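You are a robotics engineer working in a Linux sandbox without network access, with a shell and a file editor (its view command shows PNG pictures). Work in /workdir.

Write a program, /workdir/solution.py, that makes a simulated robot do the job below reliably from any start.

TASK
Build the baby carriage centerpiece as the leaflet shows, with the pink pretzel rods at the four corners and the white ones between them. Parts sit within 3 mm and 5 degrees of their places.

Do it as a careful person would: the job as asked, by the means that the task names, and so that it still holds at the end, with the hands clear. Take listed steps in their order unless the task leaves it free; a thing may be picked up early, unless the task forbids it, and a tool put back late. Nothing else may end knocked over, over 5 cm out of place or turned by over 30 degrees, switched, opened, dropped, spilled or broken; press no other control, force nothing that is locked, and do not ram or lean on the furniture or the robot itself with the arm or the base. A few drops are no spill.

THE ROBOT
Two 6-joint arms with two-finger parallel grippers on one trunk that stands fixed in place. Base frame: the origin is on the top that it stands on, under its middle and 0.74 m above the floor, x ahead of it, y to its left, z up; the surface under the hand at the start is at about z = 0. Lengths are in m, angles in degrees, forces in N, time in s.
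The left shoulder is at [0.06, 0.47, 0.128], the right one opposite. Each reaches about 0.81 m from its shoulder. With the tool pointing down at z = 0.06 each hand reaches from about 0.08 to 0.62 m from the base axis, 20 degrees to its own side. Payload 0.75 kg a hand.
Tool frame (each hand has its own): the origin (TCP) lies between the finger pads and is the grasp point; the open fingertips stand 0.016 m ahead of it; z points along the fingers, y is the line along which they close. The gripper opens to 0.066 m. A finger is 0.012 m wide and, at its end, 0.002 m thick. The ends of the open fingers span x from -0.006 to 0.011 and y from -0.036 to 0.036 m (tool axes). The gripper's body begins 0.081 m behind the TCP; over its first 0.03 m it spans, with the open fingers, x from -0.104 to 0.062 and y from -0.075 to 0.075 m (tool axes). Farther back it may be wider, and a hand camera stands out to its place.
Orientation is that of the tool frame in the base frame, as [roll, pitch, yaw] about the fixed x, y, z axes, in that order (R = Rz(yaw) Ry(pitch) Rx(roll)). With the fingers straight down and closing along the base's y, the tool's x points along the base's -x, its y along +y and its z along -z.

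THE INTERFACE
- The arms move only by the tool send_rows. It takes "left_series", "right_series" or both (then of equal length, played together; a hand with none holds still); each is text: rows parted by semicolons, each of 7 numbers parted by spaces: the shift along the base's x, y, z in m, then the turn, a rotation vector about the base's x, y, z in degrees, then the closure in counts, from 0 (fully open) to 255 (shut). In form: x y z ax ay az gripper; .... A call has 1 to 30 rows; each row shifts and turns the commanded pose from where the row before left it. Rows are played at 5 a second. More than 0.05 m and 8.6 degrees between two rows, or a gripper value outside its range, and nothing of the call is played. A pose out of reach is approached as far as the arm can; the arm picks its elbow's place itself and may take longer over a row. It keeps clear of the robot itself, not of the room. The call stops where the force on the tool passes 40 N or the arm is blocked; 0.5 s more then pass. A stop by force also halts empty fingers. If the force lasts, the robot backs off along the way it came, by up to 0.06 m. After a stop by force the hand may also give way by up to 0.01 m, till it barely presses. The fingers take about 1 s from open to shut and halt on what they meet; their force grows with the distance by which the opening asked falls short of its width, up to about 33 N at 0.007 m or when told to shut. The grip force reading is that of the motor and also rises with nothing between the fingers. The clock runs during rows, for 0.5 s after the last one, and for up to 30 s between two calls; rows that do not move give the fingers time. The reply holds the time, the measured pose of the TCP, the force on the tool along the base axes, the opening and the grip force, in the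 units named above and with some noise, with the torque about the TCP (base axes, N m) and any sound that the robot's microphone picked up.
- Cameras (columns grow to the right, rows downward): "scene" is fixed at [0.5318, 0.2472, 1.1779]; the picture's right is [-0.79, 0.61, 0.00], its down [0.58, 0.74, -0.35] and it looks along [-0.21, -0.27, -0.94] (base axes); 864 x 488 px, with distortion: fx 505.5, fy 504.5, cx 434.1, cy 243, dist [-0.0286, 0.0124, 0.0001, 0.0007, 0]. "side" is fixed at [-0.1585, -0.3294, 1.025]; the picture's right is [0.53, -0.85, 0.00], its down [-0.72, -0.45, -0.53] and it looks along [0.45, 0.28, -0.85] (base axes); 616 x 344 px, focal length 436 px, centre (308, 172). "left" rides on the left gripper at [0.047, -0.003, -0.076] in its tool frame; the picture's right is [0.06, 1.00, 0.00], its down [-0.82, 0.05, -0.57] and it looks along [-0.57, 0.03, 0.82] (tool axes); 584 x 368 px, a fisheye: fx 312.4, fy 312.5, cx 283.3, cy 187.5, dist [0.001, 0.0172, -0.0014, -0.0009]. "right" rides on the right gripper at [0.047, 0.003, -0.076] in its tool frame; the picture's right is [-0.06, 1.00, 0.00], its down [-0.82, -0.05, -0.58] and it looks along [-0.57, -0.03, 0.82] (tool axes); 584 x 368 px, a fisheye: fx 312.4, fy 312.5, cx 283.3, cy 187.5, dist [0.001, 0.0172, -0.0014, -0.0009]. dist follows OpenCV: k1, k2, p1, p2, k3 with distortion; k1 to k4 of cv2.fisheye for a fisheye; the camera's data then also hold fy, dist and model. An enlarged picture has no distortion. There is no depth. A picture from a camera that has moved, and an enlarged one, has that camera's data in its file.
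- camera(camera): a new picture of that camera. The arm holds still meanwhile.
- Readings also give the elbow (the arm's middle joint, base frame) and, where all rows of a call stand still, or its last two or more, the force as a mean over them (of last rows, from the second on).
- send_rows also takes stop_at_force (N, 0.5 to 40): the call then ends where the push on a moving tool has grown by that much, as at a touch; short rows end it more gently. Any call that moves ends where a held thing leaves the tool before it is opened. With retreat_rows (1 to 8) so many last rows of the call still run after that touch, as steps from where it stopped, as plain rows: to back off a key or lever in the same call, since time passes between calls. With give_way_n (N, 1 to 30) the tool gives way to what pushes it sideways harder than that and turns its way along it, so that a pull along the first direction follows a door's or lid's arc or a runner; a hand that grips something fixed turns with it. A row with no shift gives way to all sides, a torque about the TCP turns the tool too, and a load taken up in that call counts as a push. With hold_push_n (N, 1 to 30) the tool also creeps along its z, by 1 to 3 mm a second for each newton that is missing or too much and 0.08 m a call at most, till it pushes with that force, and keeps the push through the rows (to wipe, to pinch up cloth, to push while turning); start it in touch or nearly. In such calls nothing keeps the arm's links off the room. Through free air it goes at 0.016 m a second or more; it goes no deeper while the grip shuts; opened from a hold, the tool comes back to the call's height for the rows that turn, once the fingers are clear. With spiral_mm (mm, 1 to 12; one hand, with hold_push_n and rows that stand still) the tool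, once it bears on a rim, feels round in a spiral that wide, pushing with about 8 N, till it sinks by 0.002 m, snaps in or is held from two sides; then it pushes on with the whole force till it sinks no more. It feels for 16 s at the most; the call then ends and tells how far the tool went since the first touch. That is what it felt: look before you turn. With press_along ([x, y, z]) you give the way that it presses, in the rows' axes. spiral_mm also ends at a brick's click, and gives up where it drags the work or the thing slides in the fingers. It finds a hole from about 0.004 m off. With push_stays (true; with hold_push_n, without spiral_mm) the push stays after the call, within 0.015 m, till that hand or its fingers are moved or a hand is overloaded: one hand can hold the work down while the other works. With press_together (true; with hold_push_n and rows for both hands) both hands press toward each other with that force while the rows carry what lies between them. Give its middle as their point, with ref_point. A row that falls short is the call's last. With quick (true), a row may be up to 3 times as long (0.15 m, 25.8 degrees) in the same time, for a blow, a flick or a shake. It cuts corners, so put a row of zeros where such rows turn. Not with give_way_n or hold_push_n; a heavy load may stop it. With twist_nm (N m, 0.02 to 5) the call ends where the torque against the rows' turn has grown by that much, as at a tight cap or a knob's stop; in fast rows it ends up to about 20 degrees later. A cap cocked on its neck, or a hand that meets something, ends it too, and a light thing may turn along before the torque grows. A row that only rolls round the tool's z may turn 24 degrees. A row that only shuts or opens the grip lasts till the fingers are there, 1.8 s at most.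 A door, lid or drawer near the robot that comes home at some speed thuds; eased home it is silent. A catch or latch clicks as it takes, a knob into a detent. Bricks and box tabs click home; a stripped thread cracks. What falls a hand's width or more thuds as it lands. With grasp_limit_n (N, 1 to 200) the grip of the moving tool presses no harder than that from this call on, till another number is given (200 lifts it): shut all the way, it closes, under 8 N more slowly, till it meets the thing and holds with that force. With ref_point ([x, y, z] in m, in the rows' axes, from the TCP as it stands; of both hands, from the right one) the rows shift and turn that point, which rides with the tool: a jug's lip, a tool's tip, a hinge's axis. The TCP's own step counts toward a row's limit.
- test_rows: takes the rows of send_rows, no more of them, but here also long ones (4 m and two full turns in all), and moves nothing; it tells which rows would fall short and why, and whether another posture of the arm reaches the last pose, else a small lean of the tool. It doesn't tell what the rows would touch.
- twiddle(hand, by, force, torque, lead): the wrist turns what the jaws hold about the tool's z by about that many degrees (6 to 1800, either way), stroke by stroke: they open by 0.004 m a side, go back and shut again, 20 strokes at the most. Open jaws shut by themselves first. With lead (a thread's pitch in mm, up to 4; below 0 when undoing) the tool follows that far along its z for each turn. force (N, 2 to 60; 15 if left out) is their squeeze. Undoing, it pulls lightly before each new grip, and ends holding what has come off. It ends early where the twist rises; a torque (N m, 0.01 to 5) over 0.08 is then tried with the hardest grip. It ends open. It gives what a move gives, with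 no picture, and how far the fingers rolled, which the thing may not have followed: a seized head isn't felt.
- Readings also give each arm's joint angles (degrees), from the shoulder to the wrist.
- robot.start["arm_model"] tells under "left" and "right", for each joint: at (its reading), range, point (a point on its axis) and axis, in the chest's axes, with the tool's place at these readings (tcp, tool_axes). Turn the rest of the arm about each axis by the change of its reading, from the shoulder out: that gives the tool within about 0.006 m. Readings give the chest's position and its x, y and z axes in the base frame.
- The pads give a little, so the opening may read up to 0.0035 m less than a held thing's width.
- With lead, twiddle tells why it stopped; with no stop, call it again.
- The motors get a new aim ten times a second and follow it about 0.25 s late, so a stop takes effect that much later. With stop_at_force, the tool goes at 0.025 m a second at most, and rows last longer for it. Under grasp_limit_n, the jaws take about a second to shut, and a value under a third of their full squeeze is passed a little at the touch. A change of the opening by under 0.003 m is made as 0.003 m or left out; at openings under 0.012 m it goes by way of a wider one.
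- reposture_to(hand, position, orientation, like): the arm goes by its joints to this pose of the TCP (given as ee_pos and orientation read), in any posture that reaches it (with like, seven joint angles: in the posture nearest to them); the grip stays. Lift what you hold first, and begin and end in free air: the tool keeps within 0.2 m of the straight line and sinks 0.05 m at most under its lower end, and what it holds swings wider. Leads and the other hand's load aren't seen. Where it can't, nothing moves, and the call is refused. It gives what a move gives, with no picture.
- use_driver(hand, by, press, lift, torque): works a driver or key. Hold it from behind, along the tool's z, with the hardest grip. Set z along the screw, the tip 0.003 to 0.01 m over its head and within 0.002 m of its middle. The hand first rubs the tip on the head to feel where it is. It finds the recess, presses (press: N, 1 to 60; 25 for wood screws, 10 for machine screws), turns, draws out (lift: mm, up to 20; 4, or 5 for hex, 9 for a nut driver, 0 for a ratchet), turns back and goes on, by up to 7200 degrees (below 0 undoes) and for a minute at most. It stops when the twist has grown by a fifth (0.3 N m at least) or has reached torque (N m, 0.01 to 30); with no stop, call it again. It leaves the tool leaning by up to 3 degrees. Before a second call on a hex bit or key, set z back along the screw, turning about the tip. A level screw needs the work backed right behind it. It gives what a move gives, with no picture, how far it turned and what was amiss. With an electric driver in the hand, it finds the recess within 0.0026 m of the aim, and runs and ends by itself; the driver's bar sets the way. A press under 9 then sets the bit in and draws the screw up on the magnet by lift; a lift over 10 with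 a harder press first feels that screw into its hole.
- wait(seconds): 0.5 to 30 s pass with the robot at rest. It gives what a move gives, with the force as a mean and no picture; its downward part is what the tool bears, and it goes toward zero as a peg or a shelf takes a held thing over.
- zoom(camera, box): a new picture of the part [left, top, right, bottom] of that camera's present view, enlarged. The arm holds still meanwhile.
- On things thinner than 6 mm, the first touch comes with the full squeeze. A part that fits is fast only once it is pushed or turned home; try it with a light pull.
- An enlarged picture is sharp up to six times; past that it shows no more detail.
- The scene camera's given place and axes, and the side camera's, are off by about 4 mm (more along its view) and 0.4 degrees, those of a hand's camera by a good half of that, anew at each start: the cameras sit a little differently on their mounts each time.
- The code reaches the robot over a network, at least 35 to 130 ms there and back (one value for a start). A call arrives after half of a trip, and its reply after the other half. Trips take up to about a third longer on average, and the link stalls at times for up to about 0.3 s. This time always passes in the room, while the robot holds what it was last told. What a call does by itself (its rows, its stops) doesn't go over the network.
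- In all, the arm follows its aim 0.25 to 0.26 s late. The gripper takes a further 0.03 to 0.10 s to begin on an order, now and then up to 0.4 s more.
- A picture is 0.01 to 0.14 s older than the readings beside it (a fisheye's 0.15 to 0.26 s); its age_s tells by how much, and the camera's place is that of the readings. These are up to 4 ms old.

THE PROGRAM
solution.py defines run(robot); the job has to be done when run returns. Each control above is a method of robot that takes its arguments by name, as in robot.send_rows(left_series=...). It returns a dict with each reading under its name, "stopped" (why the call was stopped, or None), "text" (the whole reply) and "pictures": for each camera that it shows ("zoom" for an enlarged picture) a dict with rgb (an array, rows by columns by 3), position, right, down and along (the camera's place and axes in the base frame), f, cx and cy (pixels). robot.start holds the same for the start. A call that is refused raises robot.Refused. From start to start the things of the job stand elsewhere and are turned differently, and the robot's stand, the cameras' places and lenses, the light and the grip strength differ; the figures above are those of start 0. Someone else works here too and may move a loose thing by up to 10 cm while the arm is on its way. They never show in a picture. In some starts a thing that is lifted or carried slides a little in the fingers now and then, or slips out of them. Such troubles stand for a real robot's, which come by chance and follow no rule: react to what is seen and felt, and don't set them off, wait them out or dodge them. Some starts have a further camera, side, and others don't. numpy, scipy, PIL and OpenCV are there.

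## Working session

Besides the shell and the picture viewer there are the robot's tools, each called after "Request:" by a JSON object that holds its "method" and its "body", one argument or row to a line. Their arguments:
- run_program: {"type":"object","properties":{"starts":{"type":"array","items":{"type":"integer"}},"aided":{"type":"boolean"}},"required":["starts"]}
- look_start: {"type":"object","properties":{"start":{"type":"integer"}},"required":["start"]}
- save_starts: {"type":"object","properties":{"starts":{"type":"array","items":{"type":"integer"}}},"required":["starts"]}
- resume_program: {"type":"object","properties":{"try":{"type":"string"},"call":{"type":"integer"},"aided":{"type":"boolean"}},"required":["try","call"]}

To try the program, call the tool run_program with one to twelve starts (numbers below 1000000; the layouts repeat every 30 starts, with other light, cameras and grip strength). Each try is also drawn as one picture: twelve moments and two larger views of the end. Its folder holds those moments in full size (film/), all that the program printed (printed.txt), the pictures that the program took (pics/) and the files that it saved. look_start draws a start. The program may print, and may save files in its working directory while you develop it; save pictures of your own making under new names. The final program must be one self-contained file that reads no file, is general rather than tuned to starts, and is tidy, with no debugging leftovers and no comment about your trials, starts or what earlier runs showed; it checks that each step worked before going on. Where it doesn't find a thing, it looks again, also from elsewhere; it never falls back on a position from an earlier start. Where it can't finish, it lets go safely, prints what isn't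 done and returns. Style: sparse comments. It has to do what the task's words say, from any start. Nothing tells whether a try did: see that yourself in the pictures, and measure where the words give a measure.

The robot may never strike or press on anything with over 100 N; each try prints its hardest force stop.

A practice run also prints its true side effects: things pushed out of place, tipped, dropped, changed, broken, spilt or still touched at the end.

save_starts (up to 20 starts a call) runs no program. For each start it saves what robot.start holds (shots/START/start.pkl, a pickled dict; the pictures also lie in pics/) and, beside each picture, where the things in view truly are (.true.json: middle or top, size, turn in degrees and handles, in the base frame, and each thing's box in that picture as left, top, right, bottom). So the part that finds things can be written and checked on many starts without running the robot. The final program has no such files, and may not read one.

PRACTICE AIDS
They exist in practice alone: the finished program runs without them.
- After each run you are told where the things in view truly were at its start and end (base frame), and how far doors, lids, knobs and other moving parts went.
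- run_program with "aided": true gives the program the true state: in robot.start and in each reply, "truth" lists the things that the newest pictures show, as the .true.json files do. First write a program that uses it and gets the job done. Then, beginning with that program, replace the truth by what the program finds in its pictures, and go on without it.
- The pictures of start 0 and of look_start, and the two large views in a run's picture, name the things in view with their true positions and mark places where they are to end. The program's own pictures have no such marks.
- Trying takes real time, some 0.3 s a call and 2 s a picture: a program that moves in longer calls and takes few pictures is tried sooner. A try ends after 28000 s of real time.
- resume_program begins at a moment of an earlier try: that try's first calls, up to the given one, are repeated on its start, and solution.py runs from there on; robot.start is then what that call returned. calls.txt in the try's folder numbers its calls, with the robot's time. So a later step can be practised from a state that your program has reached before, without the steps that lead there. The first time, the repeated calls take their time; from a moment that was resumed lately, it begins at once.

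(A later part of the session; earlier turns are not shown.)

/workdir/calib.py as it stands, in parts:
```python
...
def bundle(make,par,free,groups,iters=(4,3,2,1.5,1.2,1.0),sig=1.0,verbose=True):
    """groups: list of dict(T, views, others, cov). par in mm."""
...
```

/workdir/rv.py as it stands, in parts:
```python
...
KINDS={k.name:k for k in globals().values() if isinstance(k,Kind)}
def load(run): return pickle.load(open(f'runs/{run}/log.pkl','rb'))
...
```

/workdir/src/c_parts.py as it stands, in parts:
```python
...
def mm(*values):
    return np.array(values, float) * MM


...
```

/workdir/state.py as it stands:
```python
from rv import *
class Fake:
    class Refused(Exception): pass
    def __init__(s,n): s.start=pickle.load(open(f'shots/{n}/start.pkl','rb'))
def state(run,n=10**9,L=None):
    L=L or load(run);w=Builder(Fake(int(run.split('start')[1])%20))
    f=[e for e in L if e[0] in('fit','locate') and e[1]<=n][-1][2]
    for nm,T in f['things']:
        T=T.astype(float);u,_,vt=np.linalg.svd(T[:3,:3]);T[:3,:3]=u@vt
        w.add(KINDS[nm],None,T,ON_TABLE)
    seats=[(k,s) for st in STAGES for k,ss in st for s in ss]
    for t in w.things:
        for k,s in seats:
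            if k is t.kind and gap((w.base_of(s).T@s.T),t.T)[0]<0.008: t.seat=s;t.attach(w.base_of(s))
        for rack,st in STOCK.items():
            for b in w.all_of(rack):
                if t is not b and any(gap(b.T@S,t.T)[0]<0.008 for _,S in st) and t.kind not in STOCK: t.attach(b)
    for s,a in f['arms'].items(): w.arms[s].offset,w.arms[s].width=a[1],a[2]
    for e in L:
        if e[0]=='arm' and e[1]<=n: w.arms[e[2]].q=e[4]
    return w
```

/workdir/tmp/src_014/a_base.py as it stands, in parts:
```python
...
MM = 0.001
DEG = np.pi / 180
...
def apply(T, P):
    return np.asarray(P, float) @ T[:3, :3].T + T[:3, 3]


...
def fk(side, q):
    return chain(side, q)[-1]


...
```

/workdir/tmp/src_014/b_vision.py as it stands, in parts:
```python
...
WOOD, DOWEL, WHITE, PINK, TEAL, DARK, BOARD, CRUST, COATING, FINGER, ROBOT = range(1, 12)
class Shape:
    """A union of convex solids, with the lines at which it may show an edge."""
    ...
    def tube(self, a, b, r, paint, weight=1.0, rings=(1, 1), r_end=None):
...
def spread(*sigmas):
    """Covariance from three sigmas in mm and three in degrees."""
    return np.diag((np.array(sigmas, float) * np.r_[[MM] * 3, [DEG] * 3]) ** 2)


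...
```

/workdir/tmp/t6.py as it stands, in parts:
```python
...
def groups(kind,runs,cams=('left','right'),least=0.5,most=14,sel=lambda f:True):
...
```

```bash
cd /workdir && awk '$1>=880 && $1<=1146' runs/014_start34/trace.txt | cut -c1-110 | grep -v -E "jumped|vantage" | awk 'NR<22 || NR>78'; echo; awk '$1>=1286 && $1<=1330' runs/014_start34/trace.txt | cut -c1-110 | grep -v -E "jumped|vantage"; cat > tmp/t2.py <<'EOF'
from t6 import *
def rod(p):
    r=p['r']*MM;s=Shape().tube(mm(0,0,p['ch']),mm(0,0,p['low']),p['rc']*MM,CRUST,rings=(0,0)).tube(mm(0,0,0),mm(0,0,p['ch']),(p['rc']-p['ch'])*MM,CRUST,rings=(1,0),r_end=p['rc']*MM)
    low,top=p['low']*MM,p['top']*MM
    s.tube((0,0,low),(0,0,top),r,COATING,rings=(0,0))
    a=np.linspace(0,np.arccos(p['rc']/p['r']),3)
    for k,(u,v) in enumerate(zip(a,a[1:])):
        s.tube((0,0,low-r*np.sin(u)),(0,0,low-r*np.sin(v)),r*np.cos(u),COATING,rings=(0,1),r_end=r*np.cos(v))
    a=np.linspace(0,1.45,5)
    for u,v in zip(a,a[1:]):
        s.tube((0,0,top+r*np.sin(u)),(0,0,top+r*np.sin(v)),r*np.cos(u),COATING,rings=(0,.5),r_end=r*np.cos(v))
    return s
runs=['014_start34','014_start41']
G=groups('white rod',runs,most=30)+groups('pink rod',runs,most=30)
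for g in G: g['cov']=spread(1,1,3,.5,.5,1)
p=bundle(rod,dict(r=7.3,rc=5.9,ch=.6,low=47.5,top=122.7),['r','rc','low','top','ch'],G,iters=(8,6,4,3,2,1.5,1.2))
EOF
PYTHONPATH=/workdir/tmp:$PYTHONPATH ./py tmp/t2.py
```

```text
883 1535s close in sign [True, True] [  0.87  -0.07 -45.07  -0.1   -0.34  -0.22]
885 1537s close in sign [True, True] [  0.62   1.01 -21.6   -0.24  -0.06   0.08]
891 1547s gripped sign 6.4 [ 0.89  0.48 -0.59 -0.15 -0.08  0.27]
892 1550s lifted 6.4
897 1563s watch ['11', '11', '11'] [39.15  2.31] 0.56 [0.22 0.77 0.15]
902 1568s watch ['11', '11', '11', '11'] [32.02  2.49] 0.16 [-0.12 -0.29  0.16]
905 1572s watch ['11', '11'] [27.09  1.97] 0.32 [-0.06 -0.09  0.03]
910 1576s watch ['11', '11', '11'] [27.14  1.99] 0.32 [-0.12  0.24 -0.16]
913 1581s watch ['11'] [26.16  0.74] 0.34 [-0.02  0.14 -0.16]
918 1584s watch ['11', '11', '11', '11'] [23.81  1.77] 0.17 [-0.25  0.18  0.21]
918 1584s peck 0 -0.19
923 1589s watch ['11', '11', '11'] [28.28  2.27] 0.3 [-0.08  0.   -0.3 ]
928 1594s watch ['11', '11', '11'] [26.72  2.06] 0.31 [-0.11 -0.1   0.01]
934 1598s watch ['11', '11', '11', '11'] [28.29  2.83] 0.15 [-0.1   0.05 -0.18]
939 1602s watch ['11', '11', '11', '11'] [23.83  2.28] 0.2 [-0.48  0.59 -0.07]
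939 1602s peck 1 -0.17
944 1606s watch ['11', '11', '11'] [26.75  1.66] 0.34 [ 0.    0.08 -0.05]
949 1609s watch ['11', '11', '11', '11'] [27.58  1.84] 0.15 [-0.18 -0.01 -0.06]
952 1613s watch ['11'] [26.78  1.68] 0.25 [0.08 0.   0.03]
956 1616s watch ['11', '11', '11'] [23.68  0.66] 0.33 [ 0.38 -0.21  0.14]
956 1616s peck 2 -0.32

1292 1982s close in sign [True, True] [ -0.87   0.41 -44.21   0.08   0.08   0.08]
1294 1984s close in sign [True, True] [  0.09   0.77 -23.7    0.12  -0.    -0.02]
1298 1992s gripped sign 6.4 [-0.   -0.84  0.84  0.06  0.02  0.2 ]
1299 1994s lifted 6.4
1305 2006s watch ['11', '11', '11'] [37.54  5.31] 0.55 [-0.3  -2.16  0.2 ]
1310 2009s watch ['11', '11', '11', '11'] [30.76  1.32] 0.18 [0.28 0.22 0.21]
1315 2014s watch ['11', '11', '11'] [29.71  1.08] 0.33 [ 0.14 -0.26  0.04]
1320 2018s watch ['11', '11', '11', '11'] [18.07  0.73] 0.28 [0.05 0.01 0.18]
1320 2018s peck 0 -5.93
1325 2022s watch ['11', '11', '11', '11'] [-1.02  1.36] 0.58 [ 0.08  0.   -0.18]
1329 2027s inspect sign True [ 0.09 -0.14 -2.41  0.55 -2.63  0.21] 4.66 2.69 doubt 0.34
support 0.81 r=7.38(0.01) rc=5.47(0.01) low=48.73(0.14) top=123.83(0.17) ch=0.16(0.09)
```

```bash
cd /workdir && cat > tmp/t3.py <<'EOF'
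from rv import *
run,a,b=sys.argv[1],int(sys.argv[2]),int(sys.argv[3])
L=load(run);base=None
for e in L:
    if not a<=e[1]<=b: continue
    if e[0]=='move':
        side,before,goal,q,lead,way,trim,free,rows,held=e[2]
        print(e[1],side[0],'want',(goal-before)/DEG,'miss',(q-goal)/DEG,'mm',(fk(side,q)[:3,3]-fk(side,goal)[:3,3])/MM)
    if e[0]=='fit':
        f=e[2];k=KINDS[f['kind']]
        print(e[1],'   ',f['cam'],f['kind'],f"{f['support']:.2f}/{f['count']}",'tip step',(apply(f['T'],k.tips[0])-apply(f['prior'],k.tips[0]))/MM)
EOF
./py tmp/t3.py 014_start34 903 928; ./py rv.py 014_start34 904 905 908 909 910 917 s=530 c=3
```

```text
903 r want [ 0.23  0.17  0.59 -0.21 -0.34  0.74] miss [-0.04 -0.13  0.31 -0.13 -0.3   0.06] mm [ 0.33 -0.36 -0.33]
904     left deck 0.63/64 tip step [-0.    0.01 -0.06]
904     left deck 0.72/70 tip step [-1.1   0.33 -0.7 ]
904     left sign 0.58/82 tip step [ 0.13 -0.08 -0.07]
904     left sign 0.61/85 tip step [ 0.48 -3.04 -2.48]
905     right deck 0.79/14 tip step [-0.03 -0.07 -0.08]
905     right sign 0.85/71 tip step [0.05 0.03 0.07]
906 r want [ 0.2   0.21 -0.31 -0.03  0.23  0.19] miss [-0.05 -0.14  0.25  0.19 -0.01 -0.08] mm [-0.34 -0.88 -0.8 ]
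907 r want [ 0.05  0.14 -0.25 -0.19  0.01  0.08] miss [ 0.14 -0.04 -0.01 -0.08  0.26  0.14] mm [-1.05 -0.29 -0.01]
908     left deck 0.60/64 tip step [-0.    0.02 -0.09]
908     left deck 0.71/68 tip step [-0.34  0.12 -0.66]
908     left sign 0.62/86 tip step [-0.06  0.08 -0.05]
908     left sign 0.66/85 tip step [ 0.36 -0.61  1.91]
909     right deck 0.59/13 tip step [-0.04  0.12  0.04]
909     right sign 0.87/69 tip step [0.02 0.02 0.06]
910     scene deck 0.85/282 tip step [-0.06  0.01  0.1 ]
910     scene sign 0.73/66 tip step [-0.07 -0.04 -0.09]
911 r want [ 0.03  0.07  0.04 -0.03 -0.4   0.05] miss [ 0.03 -0.02  0.02  0.1   0.38 -0.  ] mm [-0.58 -0.95 -0.86]
912 r want [-0.03  0.02 -0.02 -0.1  -0.38  0.  ] miss [-0.03  0.04  0.01 -0.02  0.11  0.1 ] mm [ 0.32 -0.36 -0.67]
913     left deck 0.61/68 tip step [ 0.01  0.02 -0.11]
913     left deck 0.69/68 tip step [-0.69  0.18 -0.62]
913     left sign 0.64/83 tip step [ 0.2  -0.03 -0.23]
913     left sign 0.71/85 tip step [ 0.74 -2.75 -4.81]
914 r want [ 0.06 -0.19  1.89 -0.52 -1.71  0.83] miss [-0.01 -0.34 -0.19 -0.15 -0.3  -0.21] mm [0.27 0.07 5.39]
915     left deck 0.67/70 tip step [ 0.11 -0.07 -0.01]
915     left sign 0.66/82 tip step [-0.99 -1.94  0.02]
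915     left sign 0.73/80 tip step [-0.16 -6.05 -1.33]
916     right deck 0.56/14 tip step [-0.22 -0.08 -0.13]
916     right sign 0.82/67 tip step [-0.1   0.66  1.58]
917     scene deck 0.87/280 tip step [-0.15  0.18  0.14]
917     scene sign 0.82/69 tip step [ 0.08 -0.36 -0.79]
918     side deck 0.84/78 tip step [ 0.01 -0.09  0.05]
918     side sign 0.88/87 tip step [ 0.03 -0.02 -0.26]
919 r want [ 0.18 -0.04 -0.47 -0.09  0.38  0.33] miss [ 0.08 -0.   -0.16 -0.2   0.29  0.14] mm [-0.15 -0.35  0.86]
920 r want [-0.08  0.    0.16  0.2  -0.29 -0.14] miss [-0.04  0.03 -0.22 -0.18  0.19  0.16] mm [ 0.94 -0.37  1.15]
921     left deck 0.69/68 tip step [-0.04  0.02 -0.08]
921     left sign 0.64/79 tip step [-0.29 -0.1  -0.12]
921     left sign 0.68/80 tip step [ 0.13 -3.15 -4.07]
922     right deck 0.69/18 tip step [ 0.05  0.04 -0.09]
922     right sign 0.82/74 tip step [0.02 0.03 0.33]
923     scene deck 0.86/277 tip step [0.12 0.02 0.08]
923     scene sign 0.71/70 tip step [ 0.09 -0.03  0.08]
924 r want [ 0.14  0.03  0.2   0.09 -0.31 -0.02] miss [ 0.04  0.14 -0.01  0.03 -0.05  0.06] mm [-0.26  0.76 -1.14]
925 r want [-0.04 -0.14  0.01 -0.03  0.05 -0.06] miss [-0.05  0.08  0.03 -0.1  -0.19 -0.09] mm [ 0.75  0.37 -0.43]
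926     left deck 0.72/68 tip step [-0.01 -0.   -0.03]
926     left sign 0.64/82 tip step [-0.24 -0.07 -0.46]
926     left sign 0.67/82 tip step [ 0.41 -3.58 -2.57]
927     right deck 0.61/17 tip step [ 0.08 -0.06 -0.06]
927     right sign 0.85/74 tip step [0.01 0.02 0.26]
928     scene deck 0.86/276 tip step [-0.06  0.03  0.11]
928     scene sign 0.73/68 tip step [0.   0.06 0.06]
```

View /workdir/tmp/a.png

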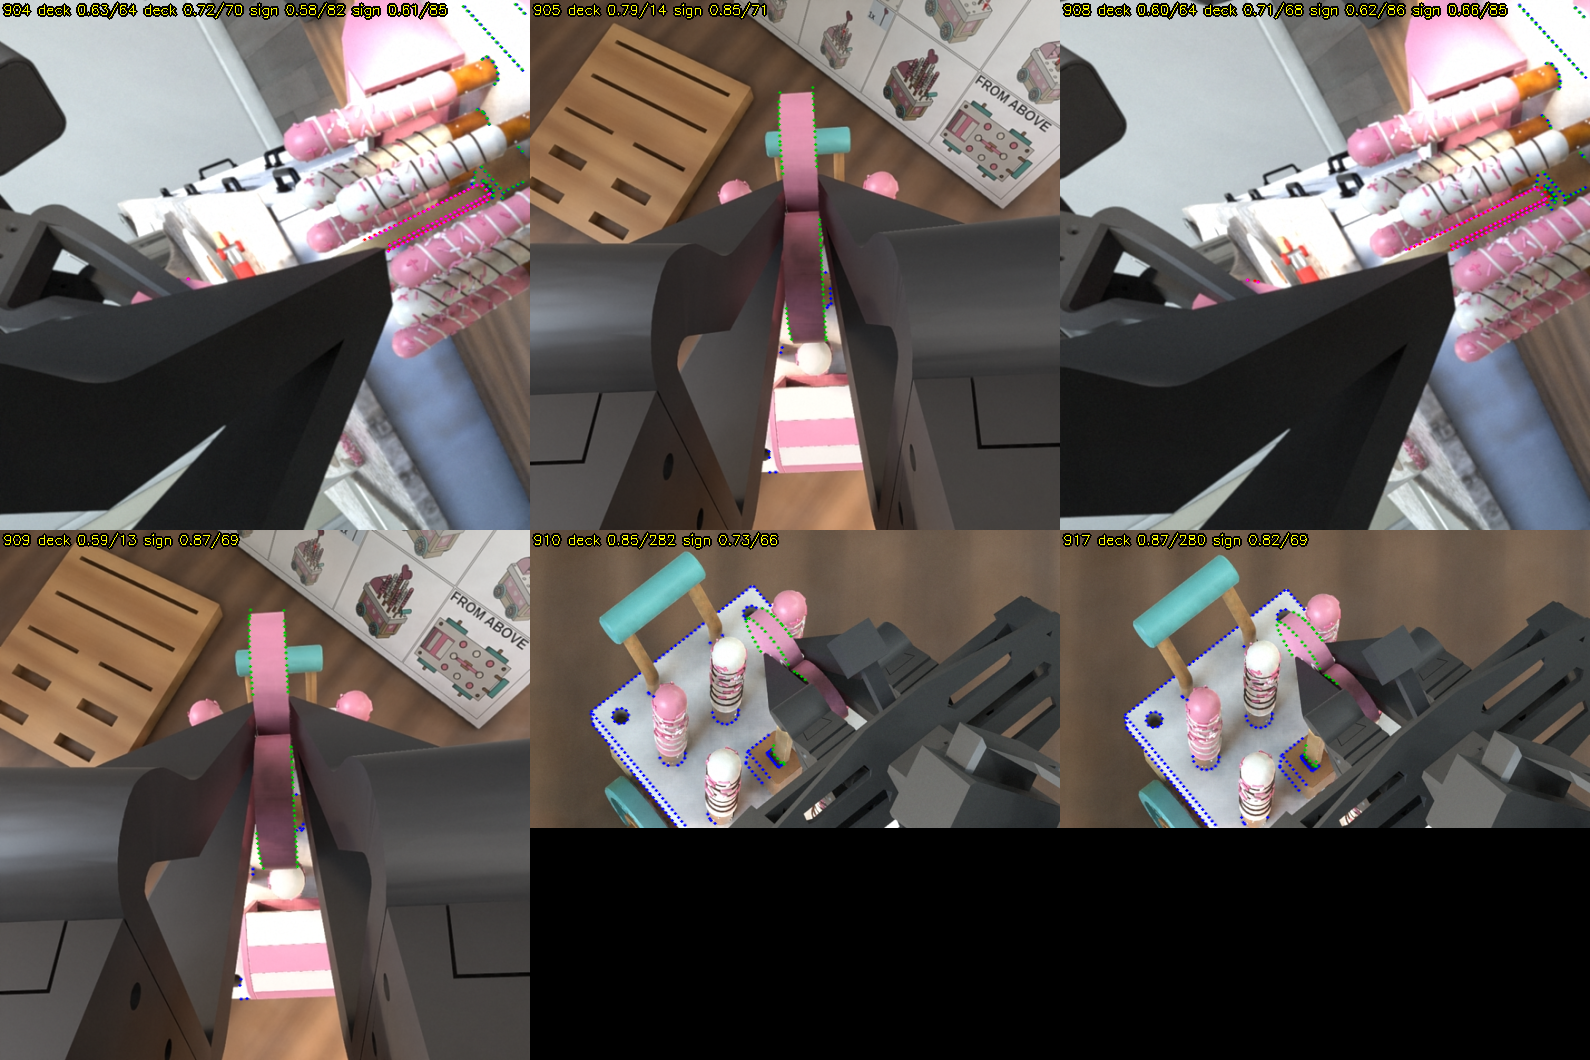

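```bash
cd /workdir && ./py rv.py 014_start2 8 14 18 22 37 014_start41 10 16 014_start34 9 s=400 c=4 raw=1
```

```text
(no output)
```

View /workdir/tmp/a.png

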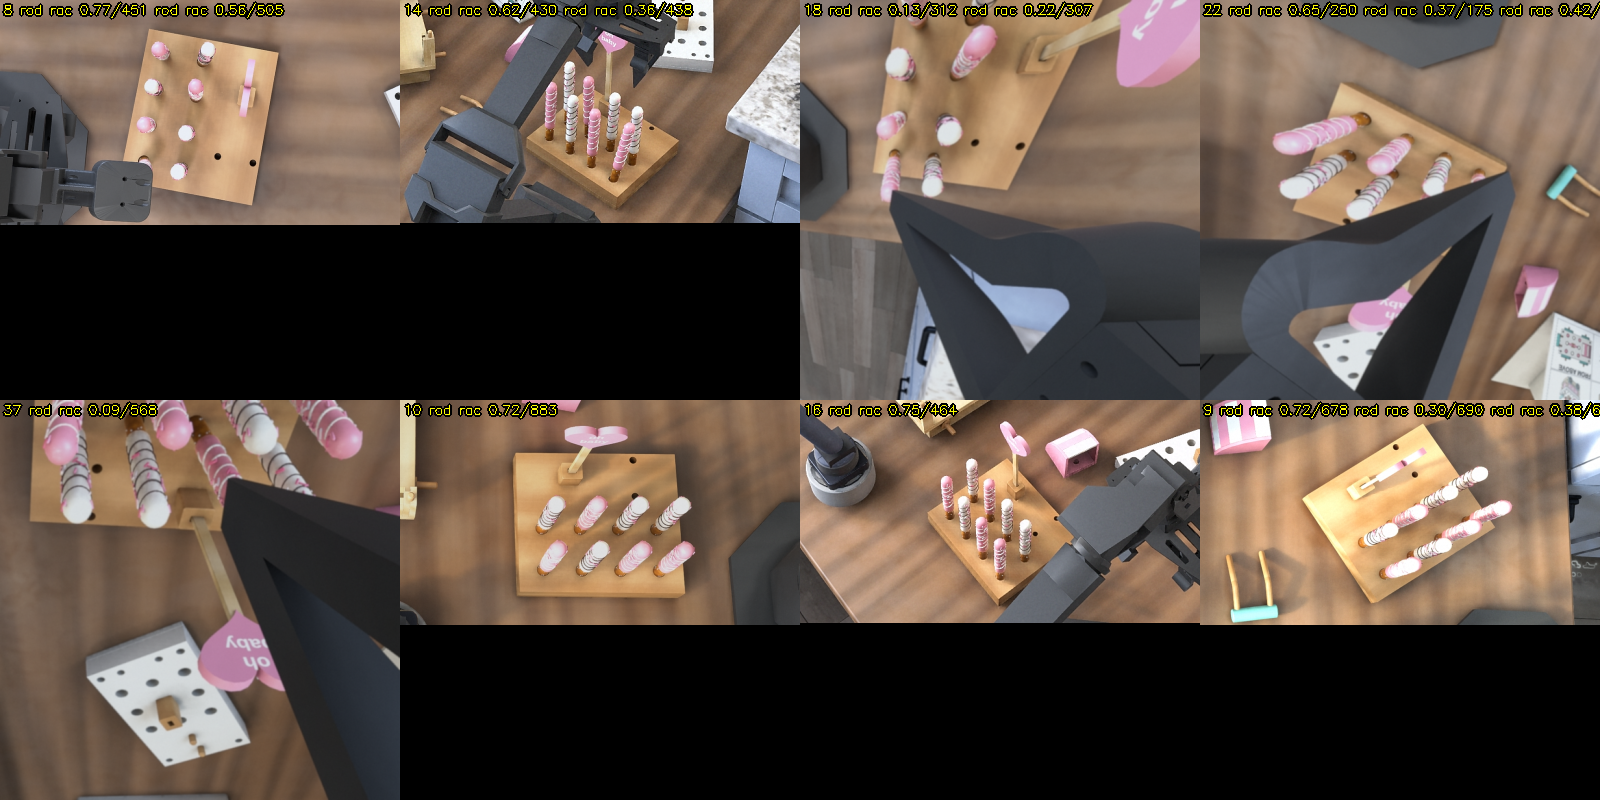

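```bash
cd /workdir && wc -l src/*.py && cat build.sh && cat tmp/devhead.py tmp/x_job.py
```

```text
   146 src/a_base.py
   355 src/b_vision.py
   281 src/c_parts.py
    86 src/d_search.py
   128 src/e_belief.py
   173 src/f_arm.py
   134 src/g_plan.py
   329 src/h_world.py
   514 src/i_job.py
  2146 total
#!/bin/bash
# ./build.sh [experiment file]: dev build; ./build.sh final: clean build
cd /workdir
if [ "$1" = final ]; then python3 finalize.py; else cat src/*.py tmp/devhead.py $1 > solution.py; fi
python3 -c "import ast;ast.parse(open('/workdir/solution.py').read())" && wc -l solution.py


# ================= development only
import pickle, time, os
LOG = []; OUT = open('trace.txt', 'w', buffering=1)
class Spy:
    def __init__(s, robot): s.robot, s.start, s.Refused, s.n, s.clock = robot, robot.start, robot.Refused, 0, 0
    def __getattr__(s, name):
        def call(**kw):
            s.n += 1
            r = getattr(s.robot, name)(**kw)
            s.clock = r.get('clock', s.clock)
            LOG.append(('call', s.n, name, kw, {k: v for k, v in r.items() if k != 'pictures'}))
            if r.get('stopped'): print(s.n, 'STOPPED', r['stopped'][:90], file=OUT)
            return r
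        return call
SPY = [None]; WORLD = [None]
def trace(what, *a):
    n = SPY[0].n
    if what in ('fit', 'locate'):
        view, thing, fit, shape, others, blur = a
        w = WORLD[0]
        LOG.append((what, n, dict(cam=view.name, camT=view.T.copy(), kind=getattr(thing, 'kind', thing).name, idx=w.things.index(thing) if what == 'fit' else -1,
            prior=thing.T.copy() if what == 'fit' else None, T=fit.T, support=fit.support, count=fit.count, blur=blur, info=getattr(fit, 'info', None), pull=getattr(fit, 'pull', None),
            things=[(t.kind.name, t.T.astype(np.float32)) for t in w.things],
            arms={k: (x.q.copy(), x.offset.copy(), x.width, x.camera.local.copy()) for k, x in w.arms.items()})))
    elif what == 'log':
        LOG.append((a[0], n, a[1:]))
    else:
        with np.printoptions(precision=2, suppress=True, linewidth=200):
            print(n, f'{SPY[0].clock:.0f}s', what, *[round(x, 2) if isinstance(x, float) else x for x in a], file=OUT)
_init = World.__init__
def _init2(self, robot):
    WORLD[0] = self; _init(self, robot)
World.__init__ = _init2
_read = Arm.read
def _read2(self, reply):
    before = self.q.copy(); _read(self, reply)
    LOG.append(('arm', SPY[0].n, self.side, before, self.q.copy(), None if self.aim is None else self.aim.copy(), self.held.kind.name if self.held else None))
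Arm.read = _read2
def run(robot):
    SPY[0] = Spy(robot); t0 = time.time()
    try: main(SPY[0])
    finally:
        pickle.dump(LOG, open('log.pkl', 'wb')); print(f'real {time.time()-t0:.0f}s cpu {time.process_time():.0f}s calls {SPY[0].n}')
def main(robot):
    w = Builder(robot)
    try: w.build(); w.park_both(); print('DONE')
    except Failed as e: print('FAILED', e)
```

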